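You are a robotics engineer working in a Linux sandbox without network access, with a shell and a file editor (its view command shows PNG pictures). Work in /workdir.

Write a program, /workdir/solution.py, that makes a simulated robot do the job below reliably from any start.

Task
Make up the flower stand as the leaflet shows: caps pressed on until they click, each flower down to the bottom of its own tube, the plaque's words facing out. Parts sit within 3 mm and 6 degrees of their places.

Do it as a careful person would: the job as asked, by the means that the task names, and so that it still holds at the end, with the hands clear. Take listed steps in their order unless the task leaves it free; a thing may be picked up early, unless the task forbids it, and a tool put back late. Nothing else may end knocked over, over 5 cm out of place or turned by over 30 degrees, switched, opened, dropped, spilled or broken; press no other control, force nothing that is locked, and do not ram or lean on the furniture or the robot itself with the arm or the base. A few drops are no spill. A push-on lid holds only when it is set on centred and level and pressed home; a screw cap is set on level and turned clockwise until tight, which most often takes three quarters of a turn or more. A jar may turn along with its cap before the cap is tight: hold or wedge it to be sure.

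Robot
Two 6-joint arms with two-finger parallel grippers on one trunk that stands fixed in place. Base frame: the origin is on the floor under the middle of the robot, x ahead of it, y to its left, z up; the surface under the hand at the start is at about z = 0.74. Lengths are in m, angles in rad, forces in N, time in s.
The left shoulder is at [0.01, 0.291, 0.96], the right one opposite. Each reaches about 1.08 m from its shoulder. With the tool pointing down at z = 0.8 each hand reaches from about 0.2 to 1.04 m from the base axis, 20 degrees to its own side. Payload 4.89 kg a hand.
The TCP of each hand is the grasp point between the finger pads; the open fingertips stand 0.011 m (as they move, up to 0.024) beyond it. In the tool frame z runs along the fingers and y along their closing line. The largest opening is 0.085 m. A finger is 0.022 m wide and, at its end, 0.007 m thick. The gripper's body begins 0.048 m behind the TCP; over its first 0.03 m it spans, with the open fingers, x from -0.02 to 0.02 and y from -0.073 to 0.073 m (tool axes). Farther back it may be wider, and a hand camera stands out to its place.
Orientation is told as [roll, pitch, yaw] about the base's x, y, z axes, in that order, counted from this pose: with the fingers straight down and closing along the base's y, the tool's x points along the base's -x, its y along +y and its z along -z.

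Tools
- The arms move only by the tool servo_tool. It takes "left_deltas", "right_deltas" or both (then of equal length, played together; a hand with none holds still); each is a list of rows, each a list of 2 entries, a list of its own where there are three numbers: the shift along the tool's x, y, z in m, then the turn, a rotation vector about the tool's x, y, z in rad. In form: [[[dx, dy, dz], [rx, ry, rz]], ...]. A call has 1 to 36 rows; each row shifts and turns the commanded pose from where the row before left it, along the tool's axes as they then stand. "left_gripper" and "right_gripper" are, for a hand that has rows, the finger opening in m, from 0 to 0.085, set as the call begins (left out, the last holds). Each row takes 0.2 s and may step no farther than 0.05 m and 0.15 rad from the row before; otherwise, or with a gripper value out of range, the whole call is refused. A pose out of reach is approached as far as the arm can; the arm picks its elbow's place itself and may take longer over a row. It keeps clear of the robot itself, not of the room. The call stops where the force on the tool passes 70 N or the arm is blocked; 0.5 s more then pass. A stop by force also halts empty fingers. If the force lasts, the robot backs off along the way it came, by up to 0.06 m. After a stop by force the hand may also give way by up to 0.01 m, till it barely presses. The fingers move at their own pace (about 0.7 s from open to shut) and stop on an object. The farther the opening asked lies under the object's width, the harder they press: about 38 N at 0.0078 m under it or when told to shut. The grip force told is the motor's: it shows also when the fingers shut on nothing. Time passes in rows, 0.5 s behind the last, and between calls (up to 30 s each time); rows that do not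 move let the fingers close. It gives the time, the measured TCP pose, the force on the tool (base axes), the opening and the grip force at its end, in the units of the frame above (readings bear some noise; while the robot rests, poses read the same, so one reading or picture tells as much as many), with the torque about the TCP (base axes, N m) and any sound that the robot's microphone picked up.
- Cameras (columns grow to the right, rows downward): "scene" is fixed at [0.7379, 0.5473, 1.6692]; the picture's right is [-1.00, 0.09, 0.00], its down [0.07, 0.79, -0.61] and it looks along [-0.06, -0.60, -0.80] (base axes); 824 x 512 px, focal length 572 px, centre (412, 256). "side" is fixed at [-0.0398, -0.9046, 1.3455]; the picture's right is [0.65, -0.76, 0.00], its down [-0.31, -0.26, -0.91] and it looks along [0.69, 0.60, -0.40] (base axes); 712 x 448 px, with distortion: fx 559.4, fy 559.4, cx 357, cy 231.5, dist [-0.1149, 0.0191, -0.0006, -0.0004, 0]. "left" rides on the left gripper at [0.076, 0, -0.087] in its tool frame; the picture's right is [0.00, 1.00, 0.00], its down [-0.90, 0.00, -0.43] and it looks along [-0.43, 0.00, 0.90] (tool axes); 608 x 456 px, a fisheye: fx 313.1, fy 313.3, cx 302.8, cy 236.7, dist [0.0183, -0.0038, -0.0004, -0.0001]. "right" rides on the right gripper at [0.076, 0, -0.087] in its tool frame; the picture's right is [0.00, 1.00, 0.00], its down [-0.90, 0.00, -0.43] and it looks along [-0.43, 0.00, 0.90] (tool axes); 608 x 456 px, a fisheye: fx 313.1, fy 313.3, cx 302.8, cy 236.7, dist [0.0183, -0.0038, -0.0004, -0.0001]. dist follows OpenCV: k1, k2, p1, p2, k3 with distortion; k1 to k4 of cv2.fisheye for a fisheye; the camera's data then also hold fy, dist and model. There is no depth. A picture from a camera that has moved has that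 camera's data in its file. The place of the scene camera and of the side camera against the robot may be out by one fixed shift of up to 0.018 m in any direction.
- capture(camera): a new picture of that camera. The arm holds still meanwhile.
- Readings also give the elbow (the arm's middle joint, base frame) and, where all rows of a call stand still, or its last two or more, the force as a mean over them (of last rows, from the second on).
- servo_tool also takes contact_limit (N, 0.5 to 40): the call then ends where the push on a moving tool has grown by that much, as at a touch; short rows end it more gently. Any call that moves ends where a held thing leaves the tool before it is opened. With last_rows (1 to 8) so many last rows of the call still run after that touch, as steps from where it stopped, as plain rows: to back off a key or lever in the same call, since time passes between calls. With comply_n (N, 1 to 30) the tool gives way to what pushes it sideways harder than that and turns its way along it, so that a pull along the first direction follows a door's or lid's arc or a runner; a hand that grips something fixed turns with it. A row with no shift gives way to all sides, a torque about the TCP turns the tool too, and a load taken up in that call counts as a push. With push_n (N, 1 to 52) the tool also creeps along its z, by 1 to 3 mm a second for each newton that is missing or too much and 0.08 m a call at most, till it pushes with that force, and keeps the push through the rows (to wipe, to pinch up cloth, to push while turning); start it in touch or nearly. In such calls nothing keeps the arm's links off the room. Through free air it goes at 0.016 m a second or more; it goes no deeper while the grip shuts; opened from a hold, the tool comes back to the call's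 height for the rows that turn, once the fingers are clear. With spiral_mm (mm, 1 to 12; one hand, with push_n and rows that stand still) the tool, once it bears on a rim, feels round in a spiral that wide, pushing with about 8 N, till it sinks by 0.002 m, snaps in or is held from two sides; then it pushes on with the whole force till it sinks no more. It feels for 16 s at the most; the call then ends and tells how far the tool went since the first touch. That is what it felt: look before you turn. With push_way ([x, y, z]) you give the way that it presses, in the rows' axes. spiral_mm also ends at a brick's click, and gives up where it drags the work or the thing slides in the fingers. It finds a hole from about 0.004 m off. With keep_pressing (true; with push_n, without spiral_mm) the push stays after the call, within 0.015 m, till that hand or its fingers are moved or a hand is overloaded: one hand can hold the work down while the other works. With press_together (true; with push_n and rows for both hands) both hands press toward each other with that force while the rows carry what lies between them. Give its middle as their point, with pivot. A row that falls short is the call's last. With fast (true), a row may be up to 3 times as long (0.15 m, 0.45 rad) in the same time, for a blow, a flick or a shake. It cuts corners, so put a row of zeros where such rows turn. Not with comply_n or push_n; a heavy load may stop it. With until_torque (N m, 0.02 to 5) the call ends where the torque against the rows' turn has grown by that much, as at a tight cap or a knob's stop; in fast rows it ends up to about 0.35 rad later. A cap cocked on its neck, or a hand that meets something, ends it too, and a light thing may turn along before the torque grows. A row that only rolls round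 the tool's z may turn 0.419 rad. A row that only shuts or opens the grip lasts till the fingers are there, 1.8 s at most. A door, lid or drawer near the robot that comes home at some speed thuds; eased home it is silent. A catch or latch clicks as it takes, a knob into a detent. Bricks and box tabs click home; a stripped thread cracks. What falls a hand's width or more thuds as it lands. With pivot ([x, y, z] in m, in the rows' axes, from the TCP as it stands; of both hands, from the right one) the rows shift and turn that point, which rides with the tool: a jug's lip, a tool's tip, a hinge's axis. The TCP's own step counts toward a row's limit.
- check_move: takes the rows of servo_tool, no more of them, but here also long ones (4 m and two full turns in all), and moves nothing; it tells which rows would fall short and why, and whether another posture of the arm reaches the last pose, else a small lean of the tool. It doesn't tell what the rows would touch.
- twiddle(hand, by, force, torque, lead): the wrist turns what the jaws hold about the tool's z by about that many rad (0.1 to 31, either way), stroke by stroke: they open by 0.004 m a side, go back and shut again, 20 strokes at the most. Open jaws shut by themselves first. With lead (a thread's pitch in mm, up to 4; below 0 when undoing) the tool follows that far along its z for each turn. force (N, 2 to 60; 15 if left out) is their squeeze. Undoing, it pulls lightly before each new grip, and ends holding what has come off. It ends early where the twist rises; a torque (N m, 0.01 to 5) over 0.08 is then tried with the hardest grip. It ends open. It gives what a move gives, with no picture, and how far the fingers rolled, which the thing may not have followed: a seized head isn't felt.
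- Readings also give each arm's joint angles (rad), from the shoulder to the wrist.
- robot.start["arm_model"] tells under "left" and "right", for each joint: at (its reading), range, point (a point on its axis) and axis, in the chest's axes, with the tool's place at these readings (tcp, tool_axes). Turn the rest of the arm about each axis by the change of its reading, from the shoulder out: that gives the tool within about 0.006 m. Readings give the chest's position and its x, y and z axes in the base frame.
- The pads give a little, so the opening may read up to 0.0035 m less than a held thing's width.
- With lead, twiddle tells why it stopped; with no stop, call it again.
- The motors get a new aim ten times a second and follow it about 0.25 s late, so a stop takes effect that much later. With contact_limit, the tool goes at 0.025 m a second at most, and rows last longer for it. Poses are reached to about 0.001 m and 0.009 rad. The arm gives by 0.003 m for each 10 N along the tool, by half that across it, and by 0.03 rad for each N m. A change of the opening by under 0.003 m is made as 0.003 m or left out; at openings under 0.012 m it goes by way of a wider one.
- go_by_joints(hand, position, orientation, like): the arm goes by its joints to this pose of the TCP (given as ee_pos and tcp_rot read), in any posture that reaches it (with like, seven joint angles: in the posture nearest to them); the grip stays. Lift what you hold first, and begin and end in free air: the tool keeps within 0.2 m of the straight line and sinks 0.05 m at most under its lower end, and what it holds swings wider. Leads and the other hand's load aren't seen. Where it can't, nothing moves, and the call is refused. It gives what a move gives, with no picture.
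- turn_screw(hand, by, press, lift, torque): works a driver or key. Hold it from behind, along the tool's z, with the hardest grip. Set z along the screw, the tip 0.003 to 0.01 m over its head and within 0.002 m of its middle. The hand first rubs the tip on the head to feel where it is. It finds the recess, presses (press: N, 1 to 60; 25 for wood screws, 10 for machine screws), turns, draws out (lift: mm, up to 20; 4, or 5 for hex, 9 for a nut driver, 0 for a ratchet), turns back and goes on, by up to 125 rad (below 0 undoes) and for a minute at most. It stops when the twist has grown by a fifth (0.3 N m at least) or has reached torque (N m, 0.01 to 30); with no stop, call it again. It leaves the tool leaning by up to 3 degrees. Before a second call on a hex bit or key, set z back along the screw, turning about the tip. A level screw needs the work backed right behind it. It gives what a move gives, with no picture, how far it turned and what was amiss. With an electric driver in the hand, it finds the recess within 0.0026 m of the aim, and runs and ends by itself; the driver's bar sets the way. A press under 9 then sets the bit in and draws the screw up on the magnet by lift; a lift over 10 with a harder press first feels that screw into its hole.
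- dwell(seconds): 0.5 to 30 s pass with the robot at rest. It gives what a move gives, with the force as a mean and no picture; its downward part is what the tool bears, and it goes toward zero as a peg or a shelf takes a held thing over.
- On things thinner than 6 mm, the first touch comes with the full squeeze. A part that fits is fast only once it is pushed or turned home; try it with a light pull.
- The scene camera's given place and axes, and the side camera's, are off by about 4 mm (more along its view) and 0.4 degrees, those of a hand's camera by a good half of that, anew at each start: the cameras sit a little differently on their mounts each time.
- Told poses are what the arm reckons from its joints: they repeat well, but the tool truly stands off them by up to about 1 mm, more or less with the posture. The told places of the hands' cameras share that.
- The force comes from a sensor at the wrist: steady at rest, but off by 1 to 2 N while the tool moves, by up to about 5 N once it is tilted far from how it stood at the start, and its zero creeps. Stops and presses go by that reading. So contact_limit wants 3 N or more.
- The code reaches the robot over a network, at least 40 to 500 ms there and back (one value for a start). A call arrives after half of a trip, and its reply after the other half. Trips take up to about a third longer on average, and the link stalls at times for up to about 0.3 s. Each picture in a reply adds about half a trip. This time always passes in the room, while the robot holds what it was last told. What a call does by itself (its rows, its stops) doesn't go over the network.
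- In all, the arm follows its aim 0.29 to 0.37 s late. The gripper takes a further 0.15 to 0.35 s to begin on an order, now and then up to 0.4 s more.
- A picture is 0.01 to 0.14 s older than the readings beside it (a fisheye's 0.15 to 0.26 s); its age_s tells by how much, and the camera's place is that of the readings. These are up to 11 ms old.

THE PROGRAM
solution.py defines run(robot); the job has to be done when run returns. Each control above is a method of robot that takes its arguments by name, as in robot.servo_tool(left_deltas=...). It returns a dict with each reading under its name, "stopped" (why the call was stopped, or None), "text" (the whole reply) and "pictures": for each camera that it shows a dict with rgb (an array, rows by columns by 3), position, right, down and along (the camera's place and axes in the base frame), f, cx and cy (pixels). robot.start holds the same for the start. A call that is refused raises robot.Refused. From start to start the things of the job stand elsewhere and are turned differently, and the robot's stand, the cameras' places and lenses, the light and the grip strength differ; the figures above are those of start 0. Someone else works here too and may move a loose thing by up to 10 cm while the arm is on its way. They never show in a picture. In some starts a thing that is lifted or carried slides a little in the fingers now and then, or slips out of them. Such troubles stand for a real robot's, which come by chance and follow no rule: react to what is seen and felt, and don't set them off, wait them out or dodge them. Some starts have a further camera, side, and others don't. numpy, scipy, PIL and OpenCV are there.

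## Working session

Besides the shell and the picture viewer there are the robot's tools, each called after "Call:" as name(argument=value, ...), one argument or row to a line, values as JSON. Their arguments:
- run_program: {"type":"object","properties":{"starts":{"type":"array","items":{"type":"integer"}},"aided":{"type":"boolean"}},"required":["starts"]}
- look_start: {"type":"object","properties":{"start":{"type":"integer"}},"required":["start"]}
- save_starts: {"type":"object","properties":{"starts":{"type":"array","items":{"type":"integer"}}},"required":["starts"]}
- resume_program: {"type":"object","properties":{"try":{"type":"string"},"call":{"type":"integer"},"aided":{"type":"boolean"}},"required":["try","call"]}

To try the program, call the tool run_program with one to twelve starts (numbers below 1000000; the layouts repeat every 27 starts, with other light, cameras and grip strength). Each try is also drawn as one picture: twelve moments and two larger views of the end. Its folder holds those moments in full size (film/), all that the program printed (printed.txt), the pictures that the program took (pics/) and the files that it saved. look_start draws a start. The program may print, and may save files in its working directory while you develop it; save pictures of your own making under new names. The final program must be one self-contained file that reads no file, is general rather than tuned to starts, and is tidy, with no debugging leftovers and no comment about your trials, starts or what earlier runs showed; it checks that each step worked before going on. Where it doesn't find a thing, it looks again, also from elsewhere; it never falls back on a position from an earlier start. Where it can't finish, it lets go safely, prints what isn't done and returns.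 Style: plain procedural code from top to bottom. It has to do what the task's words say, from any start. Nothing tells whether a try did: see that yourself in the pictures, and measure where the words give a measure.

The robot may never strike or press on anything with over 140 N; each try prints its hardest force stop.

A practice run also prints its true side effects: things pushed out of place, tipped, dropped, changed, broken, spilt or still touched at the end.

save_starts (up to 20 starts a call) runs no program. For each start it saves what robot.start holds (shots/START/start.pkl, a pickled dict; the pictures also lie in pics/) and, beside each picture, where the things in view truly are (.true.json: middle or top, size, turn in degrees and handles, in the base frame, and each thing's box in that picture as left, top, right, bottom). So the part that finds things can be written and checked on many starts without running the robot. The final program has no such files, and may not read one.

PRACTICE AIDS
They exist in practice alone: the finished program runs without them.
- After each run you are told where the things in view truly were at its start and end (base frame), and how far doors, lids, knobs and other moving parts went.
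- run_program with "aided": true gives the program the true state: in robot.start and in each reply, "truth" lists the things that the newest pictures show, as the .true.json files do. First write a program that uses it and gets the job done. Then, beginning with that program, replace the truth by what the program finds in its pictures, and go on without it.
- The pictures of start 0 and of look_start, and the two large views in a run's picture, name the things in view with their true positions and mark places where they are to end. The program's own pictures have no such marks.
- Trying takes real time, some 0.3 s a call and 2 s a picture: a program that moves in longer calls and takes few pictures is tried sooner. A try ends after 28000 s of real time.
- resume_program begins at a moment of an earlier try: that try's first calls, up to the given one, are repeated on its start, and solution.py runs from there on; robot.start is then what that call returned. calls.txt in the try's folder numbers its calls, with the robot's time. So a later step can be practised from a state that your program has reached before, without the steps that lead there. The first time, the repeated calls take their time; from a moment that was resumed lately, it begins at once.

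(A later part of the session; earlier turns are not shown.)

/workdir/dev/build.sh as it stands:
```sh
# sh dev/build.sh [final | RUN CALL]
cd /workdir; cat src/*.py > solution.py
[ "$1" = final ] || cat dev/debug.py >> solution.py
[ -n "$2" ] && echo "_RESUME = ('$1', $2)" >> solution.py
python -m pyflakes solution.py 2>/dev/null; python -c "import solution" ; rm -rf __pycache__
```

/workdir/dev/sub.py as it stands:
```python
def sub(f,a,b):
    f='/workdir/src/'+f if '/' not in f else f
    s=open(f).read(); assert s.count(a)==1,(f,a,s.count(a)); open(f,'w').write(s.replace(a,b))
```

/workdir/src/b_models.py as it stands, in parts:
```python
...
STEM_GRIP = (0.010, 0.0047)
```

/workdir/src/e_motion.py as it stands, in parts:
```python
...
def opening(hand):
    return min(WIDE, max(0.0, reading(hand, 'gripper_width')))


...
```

```bash
cd /workdir; cat src/f_stock.py src/g_plan.py
```

```text
# ------------------------------------------------------------------ taking stock

def sweep_table():
    """Pictures of the whole table from both hands."""
    for hand in HANDS:
        if S['things']:
            park(hand)
        open_wide(hand)
    spots = [(0.44, 0.47, 0.0), (0.65, 0.49, 0.0), (0.84, 0.48, 0.1), (0.81, 0.17, 0.1), (0.63, 0.16, 0.0), (0.44, 0.16, 0.0)]
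    views = []
    for x, y, lean in spots:
        goals = {hand: tool_pose((x, y * SIDE[hand], 1.07), 0.0, lean) for hand in HANDS}
        play({hand: sweep(hand, S['aim'][hand], T) + [T] for hand, T in goals.items()})
        views += [look(hand) for hand in HANDS]
    return views


def words_seen(T, views):
    """How much the views speak for the words on the plaque's front at this pose: red lines on cream, not bare wood."""
    x, z = np.meshgrid(np.arange(-0.026, 0.026, 0.001), np.arange(-0.008, 0.02, 0.0005))
    face, total = apply(T, np.stack([x, np.full_like(x, -0.0015), z], -1)), 0.0
    for view in views:
        facing = unit(T[:3, 3] - camera_pose(view)[:3, 3]) @ T[:3, 1]
        if facing > 0.15 and shows(view, 'usable', face).all():
            red, green, blue = np.log(light_at(view, project(view, face)).mean(1) + 0.01).T
            total += facing * (np.ptp(red + blue - 2 * green) + 0.5 - np.median(red - blue))
    return total


def facing_front(T, views):
    """The plaque's pose, turned so that its front is the face with the words."""
    return max((T, T @ turn(z=np.pi)), key=lambda P: words_seen(P, views))


def locate_base(views, known):
    """The base's pose, or None: at its place among the known things if it is still there, else anywhere."""
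    for thing in known:
        near = nearest_views(views, thing['T'][:3, 3], 6) if thing['kind'] == 'base' else []
        if near:
            fitted = solids_of([other for other in known if other['slot'] is not None])
            T, support = fit('base', thing['T'], near, freedom('base', 0.003, 0.02), (), (6, 3, 2), fitted)
            if support > 0.55:
                return T
    return find('base', views)


def list_leaflet(T, views):
    """Lists the leaflet, which stands on its level foot near the pose T, and what is behind it."""
    (rest, height), = resting_poses('leaflet')
    for _ in range(3):
        T = fit('leaflet', T, views, freedom('leaflet', 0.004, 0.01), (), (8, 4, 2))[0]
        foot = apply(T, (0, 0, -0.157))
        T = at_height(frame(foot, UP, np.cross(UP, T[:3, 0])) @ rest @ shift(z=0.157), TABLE + height)
    account_for('leaflet', T)
    account_for('backdrop', frame(foot, UP, EX))


def list_fixtures(views):
    """Lists the leaflet, the base, and the parts that are fitted to the base."""
    known = S['things']
    S['things'] = loose('leaflet')
    tally(views)
    leaflet = S['things'].pop()['T'] if S['things'] else find('leaflet', views)
    if leaflet is not None:
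        list_leaflet(leaflet, views)
    base = locate_base(views, known)
    if base is None:
        S['things'] = known or S['things']
        gather_obstacles()
        raise Trouble('the base was not found')
    old = next((thing['T'] for thing in known if thing['kind'] == 'base'), base)
    account_for('base', base)
    for thing in known:
        if thing['slot'] is not None:
            account_for(thing['kind'], base @ inv(old) @ thing['T'], thing['slot'])


def missing(kind):
    """How many parts of a kind are not on the list."""
    return sum(entry[0] == kind for entry in SLOTS) - sum(thing['kind'] == kind for thing in S['things'])


def take_stock(views):
    """Lists all that the views show."""
    list_fixtures(views)
    S['views'] = views
    for kind in PARTS:
        for _ in range(missing(kind)):
            T = find('holder', views) if kind == 'plaque' else None
            if T is not None:
                account_for('block', T)
            else:
                T = find(kind, views)
            if T is None:
                break
            account_for(kind, facing_front(T, views) if kind == 'plaque' else T)
    print('  missing', [kind for kind in PARTS if missing(kind)])
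    gather_obstacles()


def views_of_base(hand):
    """Pictures of the base from nearby, with the wrist turned three ways."""
    views = []
    park(OTHER[hand])
    for yaw in (-1.6, 0.0, 1.6):
        poses = [tool_pose(base_pose()[:3, 3] + (-back, 0.02 * SIDE[hand], up), yaw)
                 for up in (0.16, 0.2, 0.26) for back in (0.0, 0.04, 0.08)]
        T = next((T for T in poses if ease(hand, T) > 0.2 and room_gap(hand, T) > 0.018), None)
        if T is not None:
            travel(hand, T)
            views.append(look(hand))
    return views


def views_from_elsewhere(views):
    """Pictures of the places that the sweep shows badly: the far side of the table, behind the leaflet and round the base."""
    targets = [np.array([0.95, y, TABLE]) for y in (-0.55, -0.3, 0.3, 0.55)] + [apply(base_pose(), (0, y, -0.024)) for y in (-0.07, 0.07)]
    targets += [apply(thing['T'], (x, 0.1, 0)) for thing in loose('backdrop') for x in (-0.2, 0.2)]
    screens, more = solids_of(S['things']), []
    for target in sorted(targets * 2, key=lambda spot: (spot[1] > 0, abs(spot[1]))):
        sights = np.array([unit(camera_pose(view)[:3, 3] - target) for view in nearest_views(views + more, target, 8)] + [UP])

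        def rate(eye):
            sight = eye - target
            return 3 * norm(sight) + 2 * (sights @ unit(sight)).max() + 9 * hidden(eye, target[None] + 0.02 * UP, screens)[0]

        hand = 'left' if target[1] > 0 else 'right'
        park(OTHER[hand])
        path = viewpoint(hand, target, rate, (0.26, 0.33))
        if path:
            move(hand, path)
            more.append(look(hand))
    return more


def survey():
    """Looks the table over and lists what is on it. The first time, it also finds how the cameras sit."""
    views = sweep_table()
    if not S['calibrated']:
        list_fixtures(views)
        calibrate(views, base_pose())
        take_stock(views)
        views += views_of_base('left') + views_of_base('right')
        calibrate(views, base_pose())
        S['calibrated'] = True
    take_stock(views)
    if any(missing(kind) for kind in PARTS):
        take_stock(views + views_from_elsewhere(views))


def shift_stand(base):
    """Takes the base, and all that is fitted to it, to be at a new pose."""
    change = base @ inv(base_pose())
    for thing in S['things']:
        if thing['kind'] == 'base' or thing['slot'] is not None:
            thing['T'] = change @ thing['T']


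def find_base_again(hand):
    """Looks for the base round its last place with one hand, while the other holds a part."""
    views = []
    for dx, dy in ((-0.08, -0.1), (0.04, -0.1), (0.04, 0.1), (-0.08, 0.1)):
        T = raised(hand, tool_pose(base_pose()[:3, 3] + (dx, dy, 0)), 1.06)
        path = route(hand, T) if arms_gap(hand, T) > 0 else None
        if path:
            move(hand, path)
            views.append(look(hand))
    known = {key: S[key] for key in ('things', 'empty', 'seen')}
    S['things'] = loose('leaflet')
    tally(views)
    base = locate_base(views, known['things'])
    S.update(known)
    if base is None:
        raise Trouble('the base was not found')
    shift_stand(base)
    gather_obstacles()


# ------------------------------------------------------------------ choosing a hold

def pinch(kind, width):
    """The opening at which the fingers come to rest on a part; a cap gives."""
    return 0.018 if kind == 'cap' else width


def pinches(kind):
    """Where a part may be pinched: the closing direction, the width, the place, how far the fingertips pass it,
    the tool's angles to the part's axis in degrees, and a cost."""
    if kind in FLOWERS:
        stem, neck, _, width = FLOWERS[kind]
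        ways = [(EY, 0.005, z * UP, 0.008, range(45, 160, 15), 0.2 + 3 * (stem - z)) for z in (0.02, 0.05, 0.08, 0.11)]
        for lean in range(50, 80, 5):
            slope, half = math.tan(math.radians(90 - lean)), 0.012 / math.sin(math.radians(lean))
            highest = min(neck - half - slope * width / 2 - 0.003, stem - half - 0.003)
            ways += [(EY, 0.005, (highest - back) * UP, 0.008, [lean], 0.0) for back in (0.0, 0.012, 0.026)]
        return ways
    return {'post': [(EX, 0.018, 0.014 * UP, 0.012, range(-90, 91, 15), 0.0), (EY, 0.048, 0.012 * UP, 0.012, range(-90, 91, 15), 0.15)],
            'plaque': [(EY, 0.003, 0.015 * UP, 0.011, range(-30, 31, 10), 0.0)],
            'rail': [(EY, 0.048, x * EX, 0.0045, range(-30, 31, 10), 8 * x) for x in (0.0, 0.031, 0.062)],
            'tube': [(EY, 0.025, 0.044 * UP, 0.011, range(-60, 61, 15), 0.0), (EY, 0.025, 0.02 * UP, 0.008, range(45, 140, 15), 0.2),
                     (EY, 0.025, -0.02 * UP, 0.008, range(45, 140, 15), 0.2)],
            'cap': [(EY, 0.031, 0 * UP, 0.0055, range(-180, 180, 15), 0.0)]}[kind]


def holds(kind):
    """Ways to hold a part: the tool's pose in the part's frame, the width between the fingers, and a cost."""
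    out = []
    for (closing, width, place, depth, leans, cost), side in itertools.product(pinches(kind), (1, -1)):
        palm = hand_boxes(width)[[2, 3, 6, 7, 8, 9, 10]]
        for lean in np.radians(leans):
            G = frame(place, -turn(*closing * lean)[:3, 2], side * closing) @ shift(z=depth - fingertip(pinch(kind, width)))
            if box_distance(apply(inv(G), SHAPES[kind]['skin']), palm).min() > 0.0015:
                out.append((G, width, cost))
    return out


def between_pads(thing, T, width):
    """Whether the pads, short of their rims, would close on the thing with the tool at T."""
    tip = fingertip(pinch(thing['kind'], width))
    space = np.array([[(-0.009, -width / 2 - 0.001, tip - 0.03), (0.009, width / 2 + 0.001, tip - 0.003)]])
    return box_distance(apply(inv(T) @ thing['T'], SHAPES[thing['kind']]['skin']), space).min() < 0


def ranked(hand, poses, steepest):
    """The poses that the arm reaches, each with a cost, the cheapest first."""
    out = []
    for T in poses[-poses[:, 2, 2] > math.cos(steepest)]:
        comfort = ease(hand, T)
        if comfort > 0.05:
            out.append((angle(T[:3, 2], -UP) ** 2 + 0.5 * (1 - comfort) ** 2 + 0.02 * abs(arm_solution(hand, T)[0][5]), T))
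    return sorted(out, key=lambda item: item[0])


def clearest(hand, choices, openings, rise, aslant=False):
    """The best of the ranked poses once the room round the open fingers counts: cost, pose, opening and the way out.

    The way out is upward or, where aslant allows it, back along the fingers.
    """
    best = (np.inf, None, None, None)
    for cost, T in choices:
        if cost >= best[0]:
            break
        for width in np.minimum(openings, WIDE) if arm_gap(hand, T) > 0.002 else ():
            boxes = hand_boxes(width)
            gap = min(solid_gap(T, boxes), lowest(T, boxes[8:]) - TABLE - 0.005)
            for way in (UP, -T[:3, 2])[:1 + aslant] if gap > 0.0015 else ():
                total = cost + 0.6 * max(0.0, 1 - gap / 0.012) ** 2 + 10 * (min(openings[0], WIDE) - width) + 0.3 * (way is not UP)
                out = [shift(*share * rise * way) @ T for share in (0.25, 0.5, 1.0)]
                if (total < best[0] and ease(hand, out[-1]) > 0 and all(solid_gap(P, boxes) > 0.0015 for P in out)
                        and arms_gap(hand, out[-1], rest_pose(OTHER[hand])) > 0.02):
                    best = (total, T, width, way)
    return best


def free_places(kind):
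    """Poses in which a part may be laid down where the table is clear and in easy reach."""
    spots = np.array([(x, y, TABLE + 0.01) for x in np.arange(0.38, 0.8, 0.03) for y in np.arange(-0.5, 0.5, 0.03)])
    room = S['obstacles'].query(spots)[0]
    merit = np.minimum(room, 0.15) - 0.1 * np.abs(spots[:, 0] - 0.55) - 0.05 * np.abs(spots[:, 1])
    middle, poses = SHAPES[kind]['skin'].mean(0) * (kind not in FLOWERS) + 0.1 * UP * (kind in FLOWERS), []
    for _ in range(4):
        spot = spots[np.argmax(merit)]
        merit[norm(spots - spot) < 0.16] = -1
        for (rest, height), yaw in itertools.product(laying_poses(kind), np.arange(8) * np.pi / 4):
            T = turn(z=yaw) @ rest
            T = placed(T, np.r_[spot[:2] - apply(T, middle)[:2], TABLE + height])
            if solid_gap(T, SHAPES[kind]['boxes']) > 0.015:
                poses.append(T)
    return np.array(poses).reshape(-1, 4, 4)


def laying_poses(kind):
    """The ways in which a part is laid down. A cap that is let go on its rim, well tilted, drops the right way up."""
    if kind in FLOWERS:
        _, neck, length, width = FLOWERS[kind]
        return [(turn(y=np.pi / 2 - width / (neck + length)), 0.003)]
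    if kind == 'cap':
        return [(np.eye(4), 0.007), (turn(y=0.7), 0.016)]
    return resting_poses(kind)[{'post': np.s_[:2], 'tube': np.s_[1:]}.get(kind, np.s_[:1])]


def shortfall(kind, G):
    """How far over its seat a part must be let go for the fingers to clear the cap; a flower slides down the rest."""
    return max(0.0, FLOWER_DEPTH + 0.003 - lowest(G, hand_boxes(0.005)[[0, 4]])) if kind in FLOWERS else 0.0


def puts_for(hand, kind, G, slot, places):
    """The ranked tool poses that bring a part, held by G, into its slot, or else to one of the places."""
    alike = np.array(SHAPES[kind]['alike'])
    if slot is None:
        return ranked(hand, (places[:, None] @ alike @ G).reshape(-1, 4, 4), 1.25 if kind == 'cap' else 1.0)
    short = shortfall(kind, G)
    puts = ranked(hand, shift(z=short) @ seat(slot) @ alike @ G, 0.6 if kind == 'cap' else 1.4)
    return [(cost + 25 * short, T) for cost, T in puts if short < 0.036]


def best_put(hand, kind, puts, width, slot):
    if slot is None:
        puts = [(cost, T) for cost, T in puts if lowest(T, hand_boxes(pinch(kind, width))[[0, 4]]) > TABLE - 0.003]
    return clearest(hand, puts, [width + 0.012], 0.03 if slot is None else SLOTS[slot][2] + 0.02)[:2]


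def repeats(hand, T):
    """How often a pick like this one has been repeated in the work on the present slot."""
    return max(0, sum(other == hand and norm((P - T)[:3, 3]) < 0.03 and P[:3, 1] @ T[:3, 1] > 0.9 for other, P in S['tried']) - 1)


def plan_move(thing, slot, hands=HANDS):
    """The best hand and hold for taking a thing into a slot, or with no slot to a free place; None if there is none."""
    kind, alike = thing['kind'], np.array(SHAPES[thing['kind']]['alike'])
    gather_obstacles()
    places = free_places(kind) if slot is None else None
    gather_obstacles(thing)
    options = []
    for G, width, cost in holds(kind):
        tips = hand_boxes(pinch(kind, width))[[0, 4]]
        poses = [shift(z=max(0.0, TABLE + 0.0015 - lowest(T, tips))) @ T for T in thing['T'] @ alike @ G if T[2, 2] < -0.25]
        poses = np.array([T for T in poses if between_pads(thing, T, width)]).reshape(-1, 4, 4)
        for hand in hands:
            picks = sorted(((price + 0.3 * repeats(hand, T), T) for price, T in ranked(hand, poses, 1.3)), key=lambda item: item[0])
            puts = puts_for(hand, kind, G, slot, places) if picks else []
            if puts:
                options.append((cost + picks[0][0] + puts[0][0], cost, hand, width, picks, puts))
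    best = None
    for bound, cost, hand, width, picks, puts in sorted(options, key=lambda option: option[0]):
        if best and bound >= best['cost']:
            break
        pick_cost, pick, wide, way = clearest(hand, picks, [width + 0.024, width + 0.014, width + 0.007], 0.05, kind in (*FLOWERS, 'cap'))
        cost += pick_cost + (best_put(hand, kind, puts, width, slot)[0] if pick is not None else 0.0)
        if cost < (best['cost'] if best else np.inf):
            best = dict(cost=cost, hand=hand, pick=pick, width=width, opening=wide, way=way)
    gather_obstacles()
    return best


def plan_put(hand, slot):
    """The tool pose that brings the held part into a slot, or with no slot to a free place; None if there is none."""
    kind, in_hand, width = (S['held'][hand][key] for key in ('kind', 'in_hand', 'width'))
    puts = puts_for(hand, kind, inv(in_hand), slot, free_places(kind) if slot is None else None)
    return best_put(hand, kind, puts, width, slot)[1]
```

```bash
cd /workdir; sed -n 1,330p src/h_handle.py
```

```text
# ------------------------------------------------------------------ picking up and putting down

def inspect(hand, thing, pick):
    """Looks at a thing from three places over the pick pose and fits its pose anew."""
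    kind, views = thing['kind'], []
    for sideways in ((0.06, 0.04), (-0.06, -0.04), (0.0,)):
        poses = [raised(hand, shift(*way * distance + pick[:3, 1] * y) @ pick, 0.0)
                 for way in (UP, -pick[:3, 2]) for distance in (0.07, 0.1, 0.14) for y in sideways]
        T = next((T for T in poses if ease(hand, T) > 0 and min(room_gap(hand, T), room_to_grip(T)) > 0.012), None)
        if T is not None:
            travel(hand, T)
            open_wide(hand)
            views.append(look(hand))
    if not views:
        raise Trouble('no room to look at the %s' % kind)
    others = solids_of([other for other in S['things'] if other is not thing])
    rough = () if kind in ('plaque', 'tube') else (10, 5)
    T, support = fit(kind, thing['T'], views, freedom(kind, 0.002, 0.03), rough, (4, 2.5, 1.5), others)
    print('  look', kind, round(support, 2), (np.array(apart(T, thing['T'])) * 1000).round(1))
    if support < 0.4 or apart(T, thing['T'])[0] > 0.02:
        raise Trouble('the %s is not where it was seen' % kind)
    thing['T'] = facing_front(T, S['views'] + views) if kind == 'plaque' else level_frame(kind, T)
    for view in views:
        carve(view, 0.18)


def grip_is_right(hand, kind, width):
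    """Whether the fingers have come to rest on a part of this width."""
    over = opening(hand) - pinch(kind, width)
    if kind in FLOWERS:
        return -0.0025 < over < 0.002 and reading(hand, 'gripper_force') > 2
    return -0.004 < over < (0.016 if kind == 'cap' else 0.003) and opening(hand) > 0.001


def still_held(hand):
    held = S['held'][hand]
    return bool(held) and grip_is_right(hand, held['kind'], held['width'])


def squared(kind, in_hand):
    """A part's pose in the tool's frame once the pads have turned and centred it between them."""
    closing = in_hand[1, :3]
    face = unit(closing * (1, 1, 0)) if SHAPES[kind]['barrel'] else np.round(closing)
    spot = apply(inv(in_hand), (0, 0, 0.015))
    spot = spot * UP if SHAPES[kind]['barrel'] else spot - face * (spot @ face)
    in_hand = shift(*apply(in_hand, spot) * (1, 0, 1)) @ swing(in_hand[:3, :3] @ face, EY) @ placed(in_hand, np.zeros(3)) @ shift(*-spot)
    return frame(in_hand[:3, 3], in_hand[:3, 2], EY) if SHAPES[kind]['barrel'] else in_hand


def close_on(hand, kind, width):
    """Closes the fingers on a part; tells whether they have it."""
    if kind not in FLOWERS:
        set_grip(hand, 0.0)
        return grip_is_right(hand, kind, width)
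    for stage in STEM_GRIP:
        if reading(hand, 'gripper_force') > 3 and opening(hand) > 0.0065:
            return False
        set_grip(hand, stage)
    play({hand: [S['aim'][hand]] * 2})
    return grip_is_right(hand, kind, width)


def still_there(hand, thing):
    """Whether one more picture shows a thing at its listed place."""
    kind, view = thing['kind'], look(hand)
    others = solids_of([other for other in S['things'] if other is not thing])
    shown = len(find_edges(view, SHAPES[kind], thing['T'], 3, False, others))
    support = fit(kind, thing['T'], [view], freedom(kind, 0.001, 0.01), (), (6, 4, 2.5), others)[1]
    print('  there', shown, round(support, 2))
    return shown < 20 or support > (0.55 if kind == 'rail' else 0.3)


def reach_for(hand, thing, plan):
    """Brings the open fingers round a thing and closes them. Tells whether they have it; if not, they draw back."""
    kind, pick, way = thing['kind'], plan['pick'], plan['way']
    print('  plan', hand, round(plan['cost'], 2), pick[:3, 3].round(3), round(np.degrees(angle(pick[:3, 2], -UP))), round(plan['opening'], 3), way.round(1))
    before = shift(*0.04 * way) @ pick
    if kind in FLOWERS:
        set_grip(hand, 0.0)  # from shut, the fingers go to small openings most exactly
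    set_grip(hand, plan['opening'])
    travel(hand, before)
    settle(hand, before, np.zeros(3), 0.0008)
    if feel(hand, ((pick - measured(hand))[:3, 3] @ way) * way, 5, 0.005):
        play({hand: [shift(*0.001 * way) @ S['aim'][hand]]})
    if (measured(hand) - pick)[:3, 3] @ way < 0.004 and still_there(hand, thing):
        taken = close_on(hand, kind, plan['width'])
        print('  grip', round(opening(hand) * 1000, 1), reading(hand, 'gripper_force'))
        if taken:
            return True
        set_grip(hand, plan['opening'])
    straight(hand, before)
    return False


def lift(hand):
    """Lifts what was just taken: straight up, unless the leaflet or the arm's reach is in the way. Tells whether it came free."""
    path = steps(S['aim'][hand], shift(z=0.05) @ S['aim'][hand], 0.005)
    swept = np.vstack([apply(P, box_points(boxes, 0.01)) for T in path[2:] for P, boxes in robot_solids(hand, T)])
    if ease(hand, path[-1]) < -0.1 or any(box_distance(apply(inv(T), swept), boxes).min() < 0.002 for T, boxes in solids_of(loose('leaflet'))):
        path = climb_out(hand, path[0])
        print('  climb', len(path))
    return not play({hand: path}, contact_limit=10)


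def pick_up(thing, plan, slot):
    """Looks at a thing closely, takes it and lifts it. Gives the hand."""
    kind, hand = thing['kind'], plan['hand']
    park(OTHER[hand])
    for _ in range(3):
        S['tried'].append((hand, plan['pick']))
        inspect(hand, thing, plan['pick'])
        plan = plan_move(thing, slot, [hand]) or plan_move(thing, None, [hand])
        if not plan:
            raise Trouble('no way to take hold of the %s' % kind)
        if reach_for(hand, thing, plan):
            break
    else:
        raise Trouble('the %s is not in the fingers' % kind)
    in_hand = squared(kind, inv(measured(hand)) @ thing['T'])
    S['held'][hand] = dict(kind=kind, in_hand=in_hand, as_taken=in_hand, width=plan['width'])
    drop_from_list(thing)
    gather_obstacles()
    if not lift(hand):
        let_go(hand)
        raise Trouble('the %s does not come free' % kind)
    if not still_held(hand):
        raise Trouble('the %s has left the fingers' % kind)
    return hand


def holder():
    return next((hand for hand in HANDS if S['held'][hand]), None)


def part_pose(hand):
    return measured(hand) @ S['held'][hand]['in_hand']


def let_go(hand):
    """Opens the fingers a little and draws the hand back."""
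    width = S['held'][hand]['width']
    S['held'][hand] = None
    set_grip(hand, min(WIDE, width + 0.012))
    straight(hand, S['aim'][hand] @ shift(z=-0.045), 0.012)


def put_down(hand):
    """Lays the held part down on a free piece of the table."""
    kind = S['held'][hand]['kind']
    put = plan_put(hand, None)
    if put is None:
        raise Trouble('no place to put the %s down' % kind)
    print('  put down', put[:3, 3].round(3), round(np.degrees(angle(put[:3, 2], -UP))))
    travel(hand, shift(z=0.03) @ put)
    feel(hand, -0.03 * UP, 3)
    T = part_pose(hand)
    let_go(hand)
    if kind == 'cap':
        T = shift(*T[:2, 3], TABLE + 0.007)
    account_for(kind, T)
    gather_obstacles()


def distance_from(thing, T, boxes):
    return box_distance(apply(inv(T) @ thing['T'], SHAPES[thing['kind']]['skin']), boxes).min()


def make_room(T, boxes, reach, spare):
    """Sets aside the nearest loose part within reach of the posed boxes, but none of the kind spare. Tells whether it did."""
    things = [thing for kind in PARTS if kind not in ('tube', 'plaque', spare) for thing in loose(kind)]
    for thing in sorted(things, key=lambda thing: distance_from(thing, T, boxes)):
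        plan = plan_move(thing, None) if distance_from(thing, T, boxes) < reach else None
        if plan:
            print('  aside', thing['kind'])
            put_down(pick_up(thing, plan, None))
            return True
    return False


def set_out():
    """Lays down anew, in the open, the parts that would be hard to get at once the stand is in the way."""
    for kind, slot in {entry[0]: slot for slot, entry in enumerate(SLOTS)}.items():
        for thing in loose(kind) if kind in ('rail', 'cap', *FLOWERS) else ():
            listed = S['things']
            S['things'] = listed + [dict(kind=SLOTS[k][0], T=seat(k), slot=k) for k in range(slot)]
            later = plan_move(thing, None)
            S['things'] = listed
            now = None if later and later['cost'] < 0.5 else plan_move(thing, None)
            if now and (not later or later['cost'] > now['cost'] + 0.4):
                print('  early', kind, round(now['cost'], 2), later and round(later['cost'], 2))
                put_down(pick_up(thing, now, None))


def best_plan(kind, slot):
    """The loose part of a kind that is best taken next, with its plan; one that lies on the stand comes first."""
    plans = [(thing, plan) for thing in loose(kind) if (plan := plan_move(thing, slot))]
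    return min(plans, key=lambda item: item[1]['cost'] - 9 * (distance_from(item[0], base_pose(), ENVELOPE) < 0.004), default=None)


def fetch(slot):
    """Takes a part for the slot in a hold that lets it go in. What is in the way, or lies badly, is laid down anew first."""
    kind, relaid = SLOTS[slot][0], False
    for _ in range(7):
        if not loose(kind):
            raise Trouble('no loose %s was found' % kind)
        if make_room(base_pose(), ENVELOPE, 0.004, kind):
            continue
        goal, choice = slot, best_plan(kind, slot)
        if not choice:
            if relaid and make_room(base_pose(), ENVELOPE, 0.07, kind):
                continue
            goal, choice = None, best_plan(kind, None)
        if not choice:
            if any(make_room(thing['T'], SHAPES[kind]['boxes'], 0.06, kind) for thing in loose(kind)):
                continue
            raise Trouble('no way to take hold of the %s' % kind)
        doubtful = kind == 'cap' and choice[0]['T'][2, 3] > TABLE + 0.011
        hand = pick_up(*choice, goal)
        if not doubtful and plan_put(hand, slot) is not None:
            return hand
        put_down(hand)
        relaid = True
    raise Trouble('no hold was found that lets the %s go in' % kind)


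# ------------------------------------------------------------------ measuring a part over its place

def mate_of(slot):
    """The fitted part that the part for this slot goes into, unless that is the base."""
    kind, place = SLOTS[slot][:2]
    wanted = {'tube': 'rail', 'cap': 'tube', **dict.fromkeys(FLOWERS, 'cap')}.get(kind)
    return next((in_slot(k) for k, entry in enumerate(SLOTS) if entry[0] == wanted and entry[1][0] in (place[0], 0)), None)


def leading_end(kind):
    """The middle of the end that goes in first, in the frame of the part as it is to stand."""
    return SHAPES[kind]['boxes'][:, 0, 2].min() * UP


def nearest_alike(kind, goal, T):
    """Of the poses that look like goal, the one nearest to T."""
    if SHAPES[kind]['barrel']:
        return placed(swing(T[:3, 2], goal[:3, 2]) @ T, goal[:3, 3])
    return min((goal @ F for F in SHAPES[kind]['alike']), key=lambda G: apart(G, T)[1])


def standing(leave_out=None):
    return solids_of([thing for thing in S['things'] if thing['kind'] != 'base' and thing is not leave_out])


def views_on_base(part):
    """A picture from each hand, with its pose set right by what it shows of the base; none if the base has gone.

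    The stand is taken to be where the hand that holds a part sees it.
    """
    views = [look(hand) for hand in HANDS]
    seen = {view['hand']: fit('base', base_pose(), [view], [0.0015] * 3 + [0.002, 0.002, 0.01], (), (6, 3, 2, 1.5), standing() + part)
            for view in views}
    print('  base', [(round(s, 2), ((T - base_pose())[:3, 3] * 1000).round(1).tolist()) for T, s in seen.values()])
    judge = holder() if holder() and seen[holder()][1] > 0.6 else max(HANDS, key=lambda hand: seen[hand][1])
    best, support = seen[judge]
    if support < 0.5:
        return []
    if judge == holder() or apart(best, base_pose())[0] > 0.003 or apart(best, base_pose())[1] > 0.01:
        shift_stand(frame(np.r_[best[:2, 3], base_pose()[2, 3]], UP, best[:3, 1]))
    return [dict(view, tool=base_pose() @ inv(T) @ view['tool']) if support > 0.4 else view
            for view, (T, support) in zip(views, seen.values())]


def watch(hand, target, level, solids, ahead=()):
    """Brings a hand's camera to where it sees a place past the solids, looking as nearly along level as it can."""
    level = unit(level * (1, 1, 0))
    spots = target + 0.012 * np.array([UP, 2 * UP, UP + np.cross(level, UP), UP - np.cross(level, UP), 0.3 * UP])

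    def rate(eye):
        sight = eye - target
        return (3 * norm(sight) + 1.5 * (1 - abs(unit(sight) @ level)) ** 2
                + hidden(eye, spots + 0.028 * unit(sight), solids).mean())

    path = viewpoint(hand, target, rate, (0.18, 0.22, 0.27, 0.33), ahead)
    if path is None:
        print('  no watcher')
    else:
        move(hand, path)
        if room_to_grip(path[-1]) > 0.012 and arms_gap(hand, path[-1]) > 0.04:
            open_wide(hand)


def bloom_offset(kind, T, views):
    """How much higher than in the pose T the pictures show a flower's head; None if they do not show it."""
    head = SHAPES[kind]['boxes'][2]
    points = box_points(head[None], 0.004, False)
    points = apply(T, points[norm((points - head.mean(0)) / (head[1] - head[0])) < 0.52])
    views = [view for view in views if shows(view, 'usable', points).mean() > 0.8]
    heights = np.arange(-0.03, 0.12, 0.002)
    shares = sum(shows(view, kind, points + heights[:, None, None] * UP).mean(1) for view in views)
    if not views or shares.max() < 0.3 * len(views):
        return None
    print('  bloom', len(views), round(shares.max() / len(views), 2), round(1000 * heights[shares > 0.9 * shares.max()].mean(), 1))
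    return heights[shares > 0.9 * shares.max()].mean()


def fit_in_hand(hand, views):
    """Fits the held part's pose to the views. The pads leave it free only to slide and to pivot between them."""
    held, tool = S['held'][hand], measured(hand)
    kind, closing = held['kind'], np.abs(held['in_hand'][1, :3]) > 0.7
    sigma = np.r_[np.where(closing, 0.001, 0.003), np.where(closing, 0.05, 0.008)]
    sigma[5] = 1e-6 if SHAPES[kind]['barrel'] else sigma[5]
    rough = () if kind in ('plaque', 'tube') else (14, 7)

    def fitted(in_hand):
        return fit(kind, tool @ in_hand, views, sigma, rough, (5, 3, 2, 1.5), standing())

    guess = tool @ held['in_hand']
    T, support = fitted(held['as_taken'])
    if kind == 'rail':
        spans, enough = (np.arange(-0.104, 0.11, 0.008), (0,), (0, -0.1, 0.1)), 0.72
    else:
        spans, enough = ((0, -0.006, 0.006), (0, 0.006, 0.012), (0, -0.1, 0.1, -0.2, 0.2)), 0.62
    slides = [shift(z=z + 0.015) @ turn(y=pivot) @ shift(x, 0, -0.015) for x, z, pivot in itertools.product(*spans)]
    for others, lead in (([np.eye(4)], 0.03), (slides, 0.08)):
        other, more = max((fitted(D @ held['in_hand']) for D in others), key=lambda item: item[1])
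        if more > support + lead:
            T, support = other, more
        if support > enough:
            break
    print('  measure', round(support, 2), (inv(guess) @ T)[:3, 3].round(4) * 1000, rotvec(inv(guess) @ T).round(4) * 1000)
    if support < 0.3:
```

```bash
cd /workdir; sed -n 331,640p src/h_handle.py; cat dev/debug.py
```

```text
        raise Trouble('the %s does not show in the fingers' % kind)
    held['in_hand'] = inv(tool) @ T


def measure(hand, slot):
    """Looks with both cameras at the held part over its place. Updates how it sits in the hand; gives its goal."""
    kind, mate = SLOTS[slot][0], mate_of(slot)
    if not still_held(hand):
        raise Trouble('the %s has left the fingers' % kind)
    part = [(part_pose(hand), SHAPES[kind]['boxes'])]
    views = views_on_base(part)
    if not views:
        raise Trouble('the base is not where it was')
    goal = seat(slot)
    if mate:
        guess = nearest_alike(mate['kind'], seat(mate['slot']), mate['T'])
        mate['T'], s = fit(mate['kind'], guess, views, freedom(mate['kind'], 0.001, 0.01), (), (4, 2.5, 1.5), standing(mate) + part)
        mouth = apply(mate['T'], (0, 0, SHAPES[mate['kind']]['boxes'][0, 1, 2]))
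        if kind == 'tube':
            mouth = apply(nearest_alike('rail', mate['T'], base_pose()), (SLOTS[slot][1][0], 0, 0))
        print('  mate', round(s, 2), ((mouth - goal[:3, 3]) * 1000).round(1).tolist()[:2])
        goal = placed(goal, np.r_[mouth[:2], goal[2, 3]])
    if kind != 'cap' or opening(hand) > 0.028:  # a squashed cap has not its own outline
        fit_in_hand(hand, views)
    return nearest_alike(kind, goal, part_pose(hand))


# ------------------------------------------------------------------ fitting a part into its place

def corner_first(hand, goal, across):
    """Starts the plaque into its slot: a corner dips in and slides to the slot's side and end; the rest follows."""
    in_hand = S['held'][hand]['in_hand']
    side = -np.sign(goal[:3, 1] @ (S['aim'][OTHER[hand]] - goal)[:3, 3])
    corner = np.array([-0.035, 0.0015 * side, -0.026])

    def pose(x, y, z, tip, lean):
        place = corner + np.array([x, side * y, z]) / 1000 + (0, across, HOLE_DEPTH)
        return goal @ shift(*place) @ turn(x=-side * lean) @ turn(y=-tip) @ shift(*-corner) @ inv(in_hand)

    settle(hand, pose(4, -1.4, 4, 0.09, 0.2), apply(in_hand, corner), 0.0004)
    feel(hand, -0.007 * UP, 3, 0.003)
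    z = np.clip(1000 * (apply(inv(goal) @ part_pose(hand), corner)[2] - corner[2] - HOLE_DEPTH) + 0.4, -1, 0)
    play({hand: [pose(4, y, z - 2, 0.09, 0.2) for y in (-1.4, -0.4, 0.6, 1.6, 2.6, 2.6)]
          + [pose(4, 2.6, z - 2 - 2.5 * share, 0.09, 0.2 - 0.2 * share) for share in np.r_[1:7, 6] / 6]
          + [pose(x, 0, z - 4.5, 0.09, 0) for x in (4, 2, 0, -1.8, -1.8)]
          + [pose(-1.8, 0, z - 4.5, tip, 0) for tip in (0.07, 0.05, 0.03, 0.015, 0, 0)] + [pose(0, 0, z - 5, 0, 0)]})


def lower(hand, goal, floor):
    """Lowers the held part until it bears or is at the height floor over its goal; tells whether it is in."""
    kind = S['held'][hand]['kind']
    well_in = 0.015 if kind in FLOWERS else 0.005 if kind == 'cap' else 0.008
    for step in range(3):
        touched = feel(hand, (goal[2, 3] + floor - part_pose(hand)[2, 3]) * UP, 7 if kind == 'plaque' or step else 4, 0.003)
        left = part_pose(hand)[2, 3] - goal[2, 3]
        print('  lower', touched, round(left * 1000, 1), reading(hand, 'force'), round(opening(hand) * 1000, 1))
        if not touched or S['clicked'] or left < (well_in if step or kind in ('cap', *FLOWERS) else 0.003):
            return True
        if kind in ('post', 'rail', 'tube') and well_in < left < 0.03 and step < 2:
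            play({hand: [S['aim'][hand]]}, push_n=6, spiral_mm=2, push_way=(-S['aim'][hand][2, :3]).tolist())
            print('  spiral', (S['reading']['stopped'] or '')[30:70])
        elif step or kind in FLOWERS:
            break
    return False


def hover(hand, T):
    """Takes the held part to a pose just over its place, minding a touch."""
    lifted = at_height(T, max(T[2, 3], S['aim'][hand][2, 3]))
    straight(hand, lifted, 0.01)
    if feel(hand, (T - lifted)[:3, 3], 5, 0.005):
        play({hand: [shift(z=0.004) @ S['aim'][hand]] * 2})


def insert(hand, slot):
    """Brings the held part over its place and lowers it in."""
    held = S['held'][hand]
    kind, _, depth = SLOTS[slot]
    put = plan_put(hand, slot)
    if put is None:
        raise Trouble('the %s cannot go in as it is held' % kind)
    short = shortfall(kind, inv(held['in_hand']))
    print('  put', round(np.degrees(angle(put[:3, 2], -UP))), round(short * 1000))
    travel(hand, shift(z=depth + 0.022 - short) @ put)
    mouth = seat(slot)[:3, 3] + leading_end(kind) + depth * UP
    watch(OTHER[hand], mouth, S['aim'][hand][:3, 1], robot_solids(hand, S['aim'][hand])[:1] + standing(),
          [put, shift(z=depth / 2) @ put, put @ shift(z=-0.045)])
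    goal = measure(hand, slot)
    hover(hand, shift(z=depth + 0.005) @ goal @ inv(held['in_hand']))
    ring = [(0.0008 * math.cos(a), 0.0008 * math.sin(a)) for a in np.arange(5) * 0.8 * np.pi]
    for k, (dx, dy) in enumerate([(0, 0), (0, 0)] + ring):
        goal = measure(hand, slot)
        above = shift(dx, dy, depth + 0.004) @ goal @ inv(held['in_hand'])
        S['begun'] = True
        if kind == 'plaque':
            corner_first(hand, goal, (0, -0.0012, 0.0012)[k % 3])
        else:
            spots = goal[:3, 3] + leading_end(kind) + {'tube': [0 * UP, 0.06 * UP], 'rail': np.outer(MORTISES, goal[:3, 0])}.get(kind, 0 * UP)
            settle(hand, above, apply(held['in_hand'] @ inv(goal), spots), 0.0006 if kind in ('rail', *FLOWERS) else 0.0003)
        if lower(hand, goal, shortfall(kind, inv(held['in_hand'])) if kind in FLOWERS else -0.003):
            if kind not in ('post', 'plaque') or abs(part_pose(hand)[2, 3] - goal[2, 3]) < 0.002:
                return
            if measure(hand, slot)[2, 3] > part_pose(hand)[2, 3] - 0.008:  # else it has only slid in the fingers
                return
        play({hand: [shift(z=0.002) @ S['aim'][hand]] * 2})
        if feel(hand, max(0.001, above[2, 3] + 0.001 - S['aim'][hand][2, 3]) * UP, 6, 0.005):
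            return  # it sticks in its hole, so it is pressed home rather than pulled out
    raise Trouble('the %s does not go in' % kind)


def press_on(kind, T):
    """Presses on top of a part with shut fingertips; on a cap harder each time, until it clicks."""
    forces = (25, 40, 52) if kind == 'cap' else (3,) if kind in FLOWERS else (12,)
    for x in (-0.121, 0.121) if kind == 'rail' else (0.0,):
        spot = apply(T, (x, 0, 0)) + (SHAPES[kind]['boxes'][:, 1, 2].max() + fingertip(0.0) + 0.015) * UP
        poses = np.array([placed(turn(z=k * np.pi / 2) @ base_pose() @ DOWNWARD, spot) for k in ((0, 2) if kind == 'rail' else range(4))])
        ways = {hand: clearest(hand, ranked(hand, poses, 0.1), [0.0], 0.03) for hand in HANDS}
        hand = min(HANDS, key=lambda hand: ways[hand][0] + 3 * norm(S['aim'][hand][:3, 3] - spot))
        above = ways[hand][1]
        if above is None:
            return
        travel(hand, above)
        set_grip(hand, 0.0)
        settle(hand, above, np.zeros(3), 0.0008)
        for force in forces:
            if force > 40:
                play({hand: [S['aim'][hand]] * 10}, push_n=force)
                S['aim'][hand] = at_height(above, measured(hand)[2, 3])
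            elif not feel(hand, (above[2, 3] - 0.045 - S['aim'][hand][2, 3]) * UP, force, 0.003):
                break
            print('  press', force, S['clicked'], round(1000 * (measured(hand)[2, 3] - above[2, 3]), 1))
            if S['clicked']:
                break
        straight(hand, above)


def find_at_seat(thing, slot):
    """Looks with both cameras for a part in its slot or a little over it. Gives its pose, or None."""
    kind, views = thing['kind'], views_on_base([])
    if not views:
        return None
    if kind in FLOWERS:
        offset = bloom_offset(kind, seat(slot), views)
        return None if offset is None else shift(z=offset * (offset > 0.008)) @ seat(slot)
    fits = [fit(kind, shift(z=z) @ seat(slot), views, freedom(kind, 0.002, 0.03), (), (4, 2, 1.5), standing(thing)) for z in (0, 0.006, 0.012)]
    T, support = max(fits, key=lambda item: item[1] + 0.1 * (item is fits[0]))
    print('  seated', [round(s, 2) for _, s in fits], ((T - seat(slot))[:3, 3] * 1000).round(1), round(np.degrees(angle(T[:3, 2], UP)), 1))
    if support < (0.45 if kind == 'tube' else 0.58):
        return None
    return facing_front(T, views) if kind == 'plaque' else T


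def lying_at(slot):
    """The loose parts of the slot's kind that are listed upright in it, or just over it."""
    kind, goal = SLOTS[slot][0], seat(slot)
    return [thing for thing in loose(kind) if norm((thing['T'] - goal)[:2, 3]) < 0.01 and abs(thing['T'][2, 2]) > 0.9
            and abs(thing['T'][2, 3] - goal[2, 3]) < 0.02]


def seated(slot, in_view):
    """Whether a part sits in its slot. One that stands proud, or a cap that has not clicked, is pressed home first."""
    kind = SLOTS[slot][0]
    thing = in_slot(slot) or next(iter(lying_at(slot)), None) or account_for(kind, seat(slot))
    fast = S['clicked'] or kind != 'cap'
    for k in range(4):
        gather_obstacles()
        top = apply(thing['T'], SHAPES[kind]['boxes'][-1].mean(0))
        for hand in HANDS if k or not in_view else ():
            watch(hand, top, (turn(z=0.8 * SIDE[hand] + 0.4 * k) @ base_pose())[:3, 1], standing(thing))
        T = find_at_seat(thing, slot)
        if T is not None:
            thing['T'] = T
            distance, tilt = apart(T, nearest_alike(kind, seat(slot), T))
            gather_obstacles()
            if distance < 0.0028 and T[2, 3] < seat(slot)[2, 3] + 0.0022 and tilt < 0.09 and fast:
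                thing['slot'] = slot
                break
            press_on(kind, T)
            fast = True
    S['begun'] = False
    return thing['slot'] == slot


def fill(slot):
    """Fits a part into a slot, fetching it unless a hand holds it already."""
    kind = SLOTS[slot][0]
    S['clicked'] = False
    if not holder() and lying_at(slot) and seated(slot, False):
        return
    hand = holder() or fetch(slot)
    insert(hand, slot)
    if kind == 'cap' and not S['clicked']:
        feel(hand, -0.016 * UP, 25, 0.002)
        print('  press', S['clicked'], reading(hand, 'force'))
    if kind in FLOWERS and (bloom_offset(kind, part_pose(hand), [look(OTHER[hand])]) or 0.0) > 0.015:
        raise Trouble('the %s has slid in the fingers' % kind)
    let_go(hand)
    if not seated(slot, True):
        raise Trouble('the %s does not sit in its place' % kind)


# ------------------------------------------------------------------ the job

def back_off(hand):
    """Lifts a hand clear of whatever it was at. A part that sticks, or a cap that has clicked, is left where it is."""
    held = S['held'][hand]
    if held and still_held(hand) and not S['clicked']:
        if room_gap(hand, S['aim'][hand]) > 0.01:
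            return
        play({hand: [shift(z=0.002) @ measured(hand)] * 2})
        if not feel(hand, (0.11 if held['kind'] in ('tube', *FLOWERS) else 0.04) * UP, 8, 0.005):
            return
    if held:
        S['held'][hand] = None
        set_grip(hand, min(WIDE, max(held['width'], opening(hand)) + 0.012))
    if S['things'] and (held or room_gap(hand, S['aim'][hand]) < 0.01):
        play({hand: [measured(hand) @ shift(z=-0.003)] * 2})
        feel(hand, -0.04 * S['aim'][hand][:3, 2], 10, 0.005)


def recover(slot, attempt):
    """Gets ready for another attempt: with the part kept in hand if that is likely to help, else from a new look at the table."""
    for hand in HANDS:
        back_off(hand)
    kind, hand = SLOTS[slot][0], holder()
    if hand and attempt % 3 and S['held'][hand]['kind'] == kind and (not S['begun'] or kind in ('tube', 'plaque')):
        park(hand)
        find_base_again(OTHER[hand])
    elif hand:
        S['begun'] = False
        put_down(hand)
        survey()
    elif not (S['begun'] and seated(slot, False)):
        survey()


def work_on(slot):
    """Tries until the slot is filled; tells whether it is."""
    S['tried'] = []
    for attempt in range(7):
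        try:
            if attempt or not loose('base'):
                recover(slot, attempt)
            if slot in (0, 2) and attempt < 4 and not holder():
                set_out()
            if not in_slot(slot):
                fill(slot)
            if SLOTS[slot][0] == 'tube' and SLOTS[slot + 1][0] == 'cap':
                seated(mate_of(slot)['slot'], False)  # the tubes may have drawn the rail up
            S['clicked'] = False
            return True
        except Trouble as trouble:
            print('TROUBLE', trouble)
    return False


def clear_hands():
    """Lays down what is still held and takes both hands to their resting places."""
    for hand in sorted(HANDS, key=lambda hand: not S['held'][hand]):
        try:
            if S['held'][hand]:
                back_off(hand)
            if S['held'][hand]:
                put_down(hand)
        except Trouble:
            drop_gently(hand)
        try:
            park(hand)
        except Trouble as trouble:
            print('Not done: parking, as', trouble)


def drop_gently(hand):
    """Lowers what a hand holds until it bears on something, and lets go there."""
    try:
        feel(hand, (TABLE - measured(hand)[2, 3]) * UP, 3, 0.005)
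        if S['held'][hand]:
            let_go(hand)
    except Trouble as trouble:
        print('Not done: letting go, as', trouble)


def prepare(robot):
    S.update(robot=robot, reading=robot.start, things=[], calibrated=False, begun=False, clicked=False, held=dict.fromkeys(HANDS),
             tints={hand: [] for hand in HANDS}, offsets={hand: [] for hand in HANDS}, mount={hand: np.eye(4) for hand in HANDS})
    S['aim'] = {hand: measured(hand) for hand in HANDS}


def run(robot):
    prepare(robot)
    for slot, (kind, _, _) in enumerate(SLOTS):
        if not work_on(slot):
            if kind not in FLOWERS:
                break
            clear_hands()
    if S['things']:
        clear_hands()
    left = [kind for slot, (kind, _, _) in enumerate(SLOTS) if not in_slot(slot)]
    print('Not done: ' + ', '.join(left) if left else 'The flower stand is made up.')


# ---- development only
import pickle, traceback, copy, builtins, glob as _glob, time as _time
_LOG = dict(views=[], fits=[], lines=[], snaps={}, calls=0)
_make_view, _fit, _run, _print, _fill, _prepare = make_view, fit, run, builtins.print, fill, prepare
_RESUME = None
def print(*a):
    _LOG['lines'].append(' '.join(str(x) for x in a).replace('np.float64', ''))
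def make_view(hand, picture, tool, solids):
    v = _make_view(hand, picture, tool, solids); v['id'] = len(_LOG['views'])
    _LOG['views'].append(dict(hand=hand, cam={k: x for k, x in picture.items() if k != 'rgb'}, tool=tool, solids=solids, tints=copy.deepcopy(S['tints'][hand][:12]), line=len(_LOG['lines'])))
    return v
def fit(kind, guess, views, sigma, rough=(), fine=(3, 2, 1.5), solids=()):
    T, s = _fit(kind, guess, views, sigma, rough, fine, solids)
    _LOG['fits'].append(dict(kind=kind, guess=guess, T=T, support=s, views=[(v['id'], v['tool']) for v in views], sigma=sigma, rough=rough, fine=fine, solids=solids, mount=dict(S['mount']), line=len(_LOG['lines'])))
    return T, s
def _snap():
    d = {k: v for k, v in S.items() if k not in ('robot', 'obstacles', 'votes', 'empty', 'seen', 'reading', 'views', 'dbg')}
    d = copy.deepcopy(d); d['reading'] = {k: v for k, v in S['reading'].items() if k != 'pictures'}
    d['empty'] = np.packbits(S['empty']); d['seen'] = np.packbits(S['seen'] > 1)
    return d
def fill(slot, *a):
    n = _LOG['calls']; _LOG['snaps'][n] = _snap()
    print('FILL', slot, SLOTS[slot][0], 'call', n, 't', round(S['reading']['time']))
    return _fill(slot, *a)
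class _Counted:
    def __init__(s, robot): s.r = robot; s.start = robot.start; s.Refused = robot.Refused
    def __getattr__(s, name):
        def call(**k):
            _LOG['calls'] += 1
            r = getattr(s.r, name)(**k)
            if name == 'servo_tool':
                _LOG.setdefault('moves', []).append(dict(call=_LOG['calls'], line=len(_LOG['lines']), rows={h: len(k.get(h + '_deltas', [])) for h in HANDS}, opts={a: b for a, b in k.items() if 'deltas' not in a}, aim=dict(S['aim']), r={a: b for a, b in r.items() if a != 'pictures'}))
            return r
        return call
def prepare(robot):
    if not _RESUME:
        return _prepare(robot)
    d = pickle.load(open(_glob.glob('/workdir/runs/' + _RESUME[0] + '*/log.pkl')[0], 'rb'))['snaps'][_RESUME[1]]
    S.update(d); n = np.prod(CELLS); _LOG['calls'] = _RESUME[1]
    S.update(robot=robot, views=[], empty=np.unpackbits(d['empty'])[:n].reshape(CELLS) > 0, seen=np.unpackbits(d['seen'])[:n].reshape(CELLS) * 2, votes={c: np.zeros(CELLS, np.uint8) for c in VOTED})
    gather_obstacles()
def run(robot):
    try:
        _run(_Counted(robot))
    except Exception:
        print('CRASH', traceback.format_exc()[-900:])
    _LOG['state'] = _snap() if 'empty' in S else None
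    pickle.dump(_LOG, open('log.pkl', 'wb'))
    open('log.txt', 'w').write('\n'.join('%d %s' % x for x in enumerate(_LOG['lines'])) + '\n')
    _print('placed', sum(t['slot'] is not None for t in S['things']), 'cpu', round(_time.process_time()), 'MB', __import__('resource').getrusage(0).ru_maxrss // 1024, '|', ' | '.join(l[:200] for l in _LOG['lines'] if l.startswith(('TROUBLE', 'CRASH', 'Not ', 'no click')))[:700])
```

```bash
cd /workdir; cat > /tmp/e.py <<'EOF'
exec(open('/workdir/dev/sub.py').read())
sub('h_handle.py', """    for stage in STEM_GRIP:
        if reading""", """    for stage in STEM_GRIP[opening(hand) < STEM_GRIP[0] + 0.005:]:
        if reading""")
EOF
python /tmp/e.py; sh dev/build.sh
```

```text
(no output)
```

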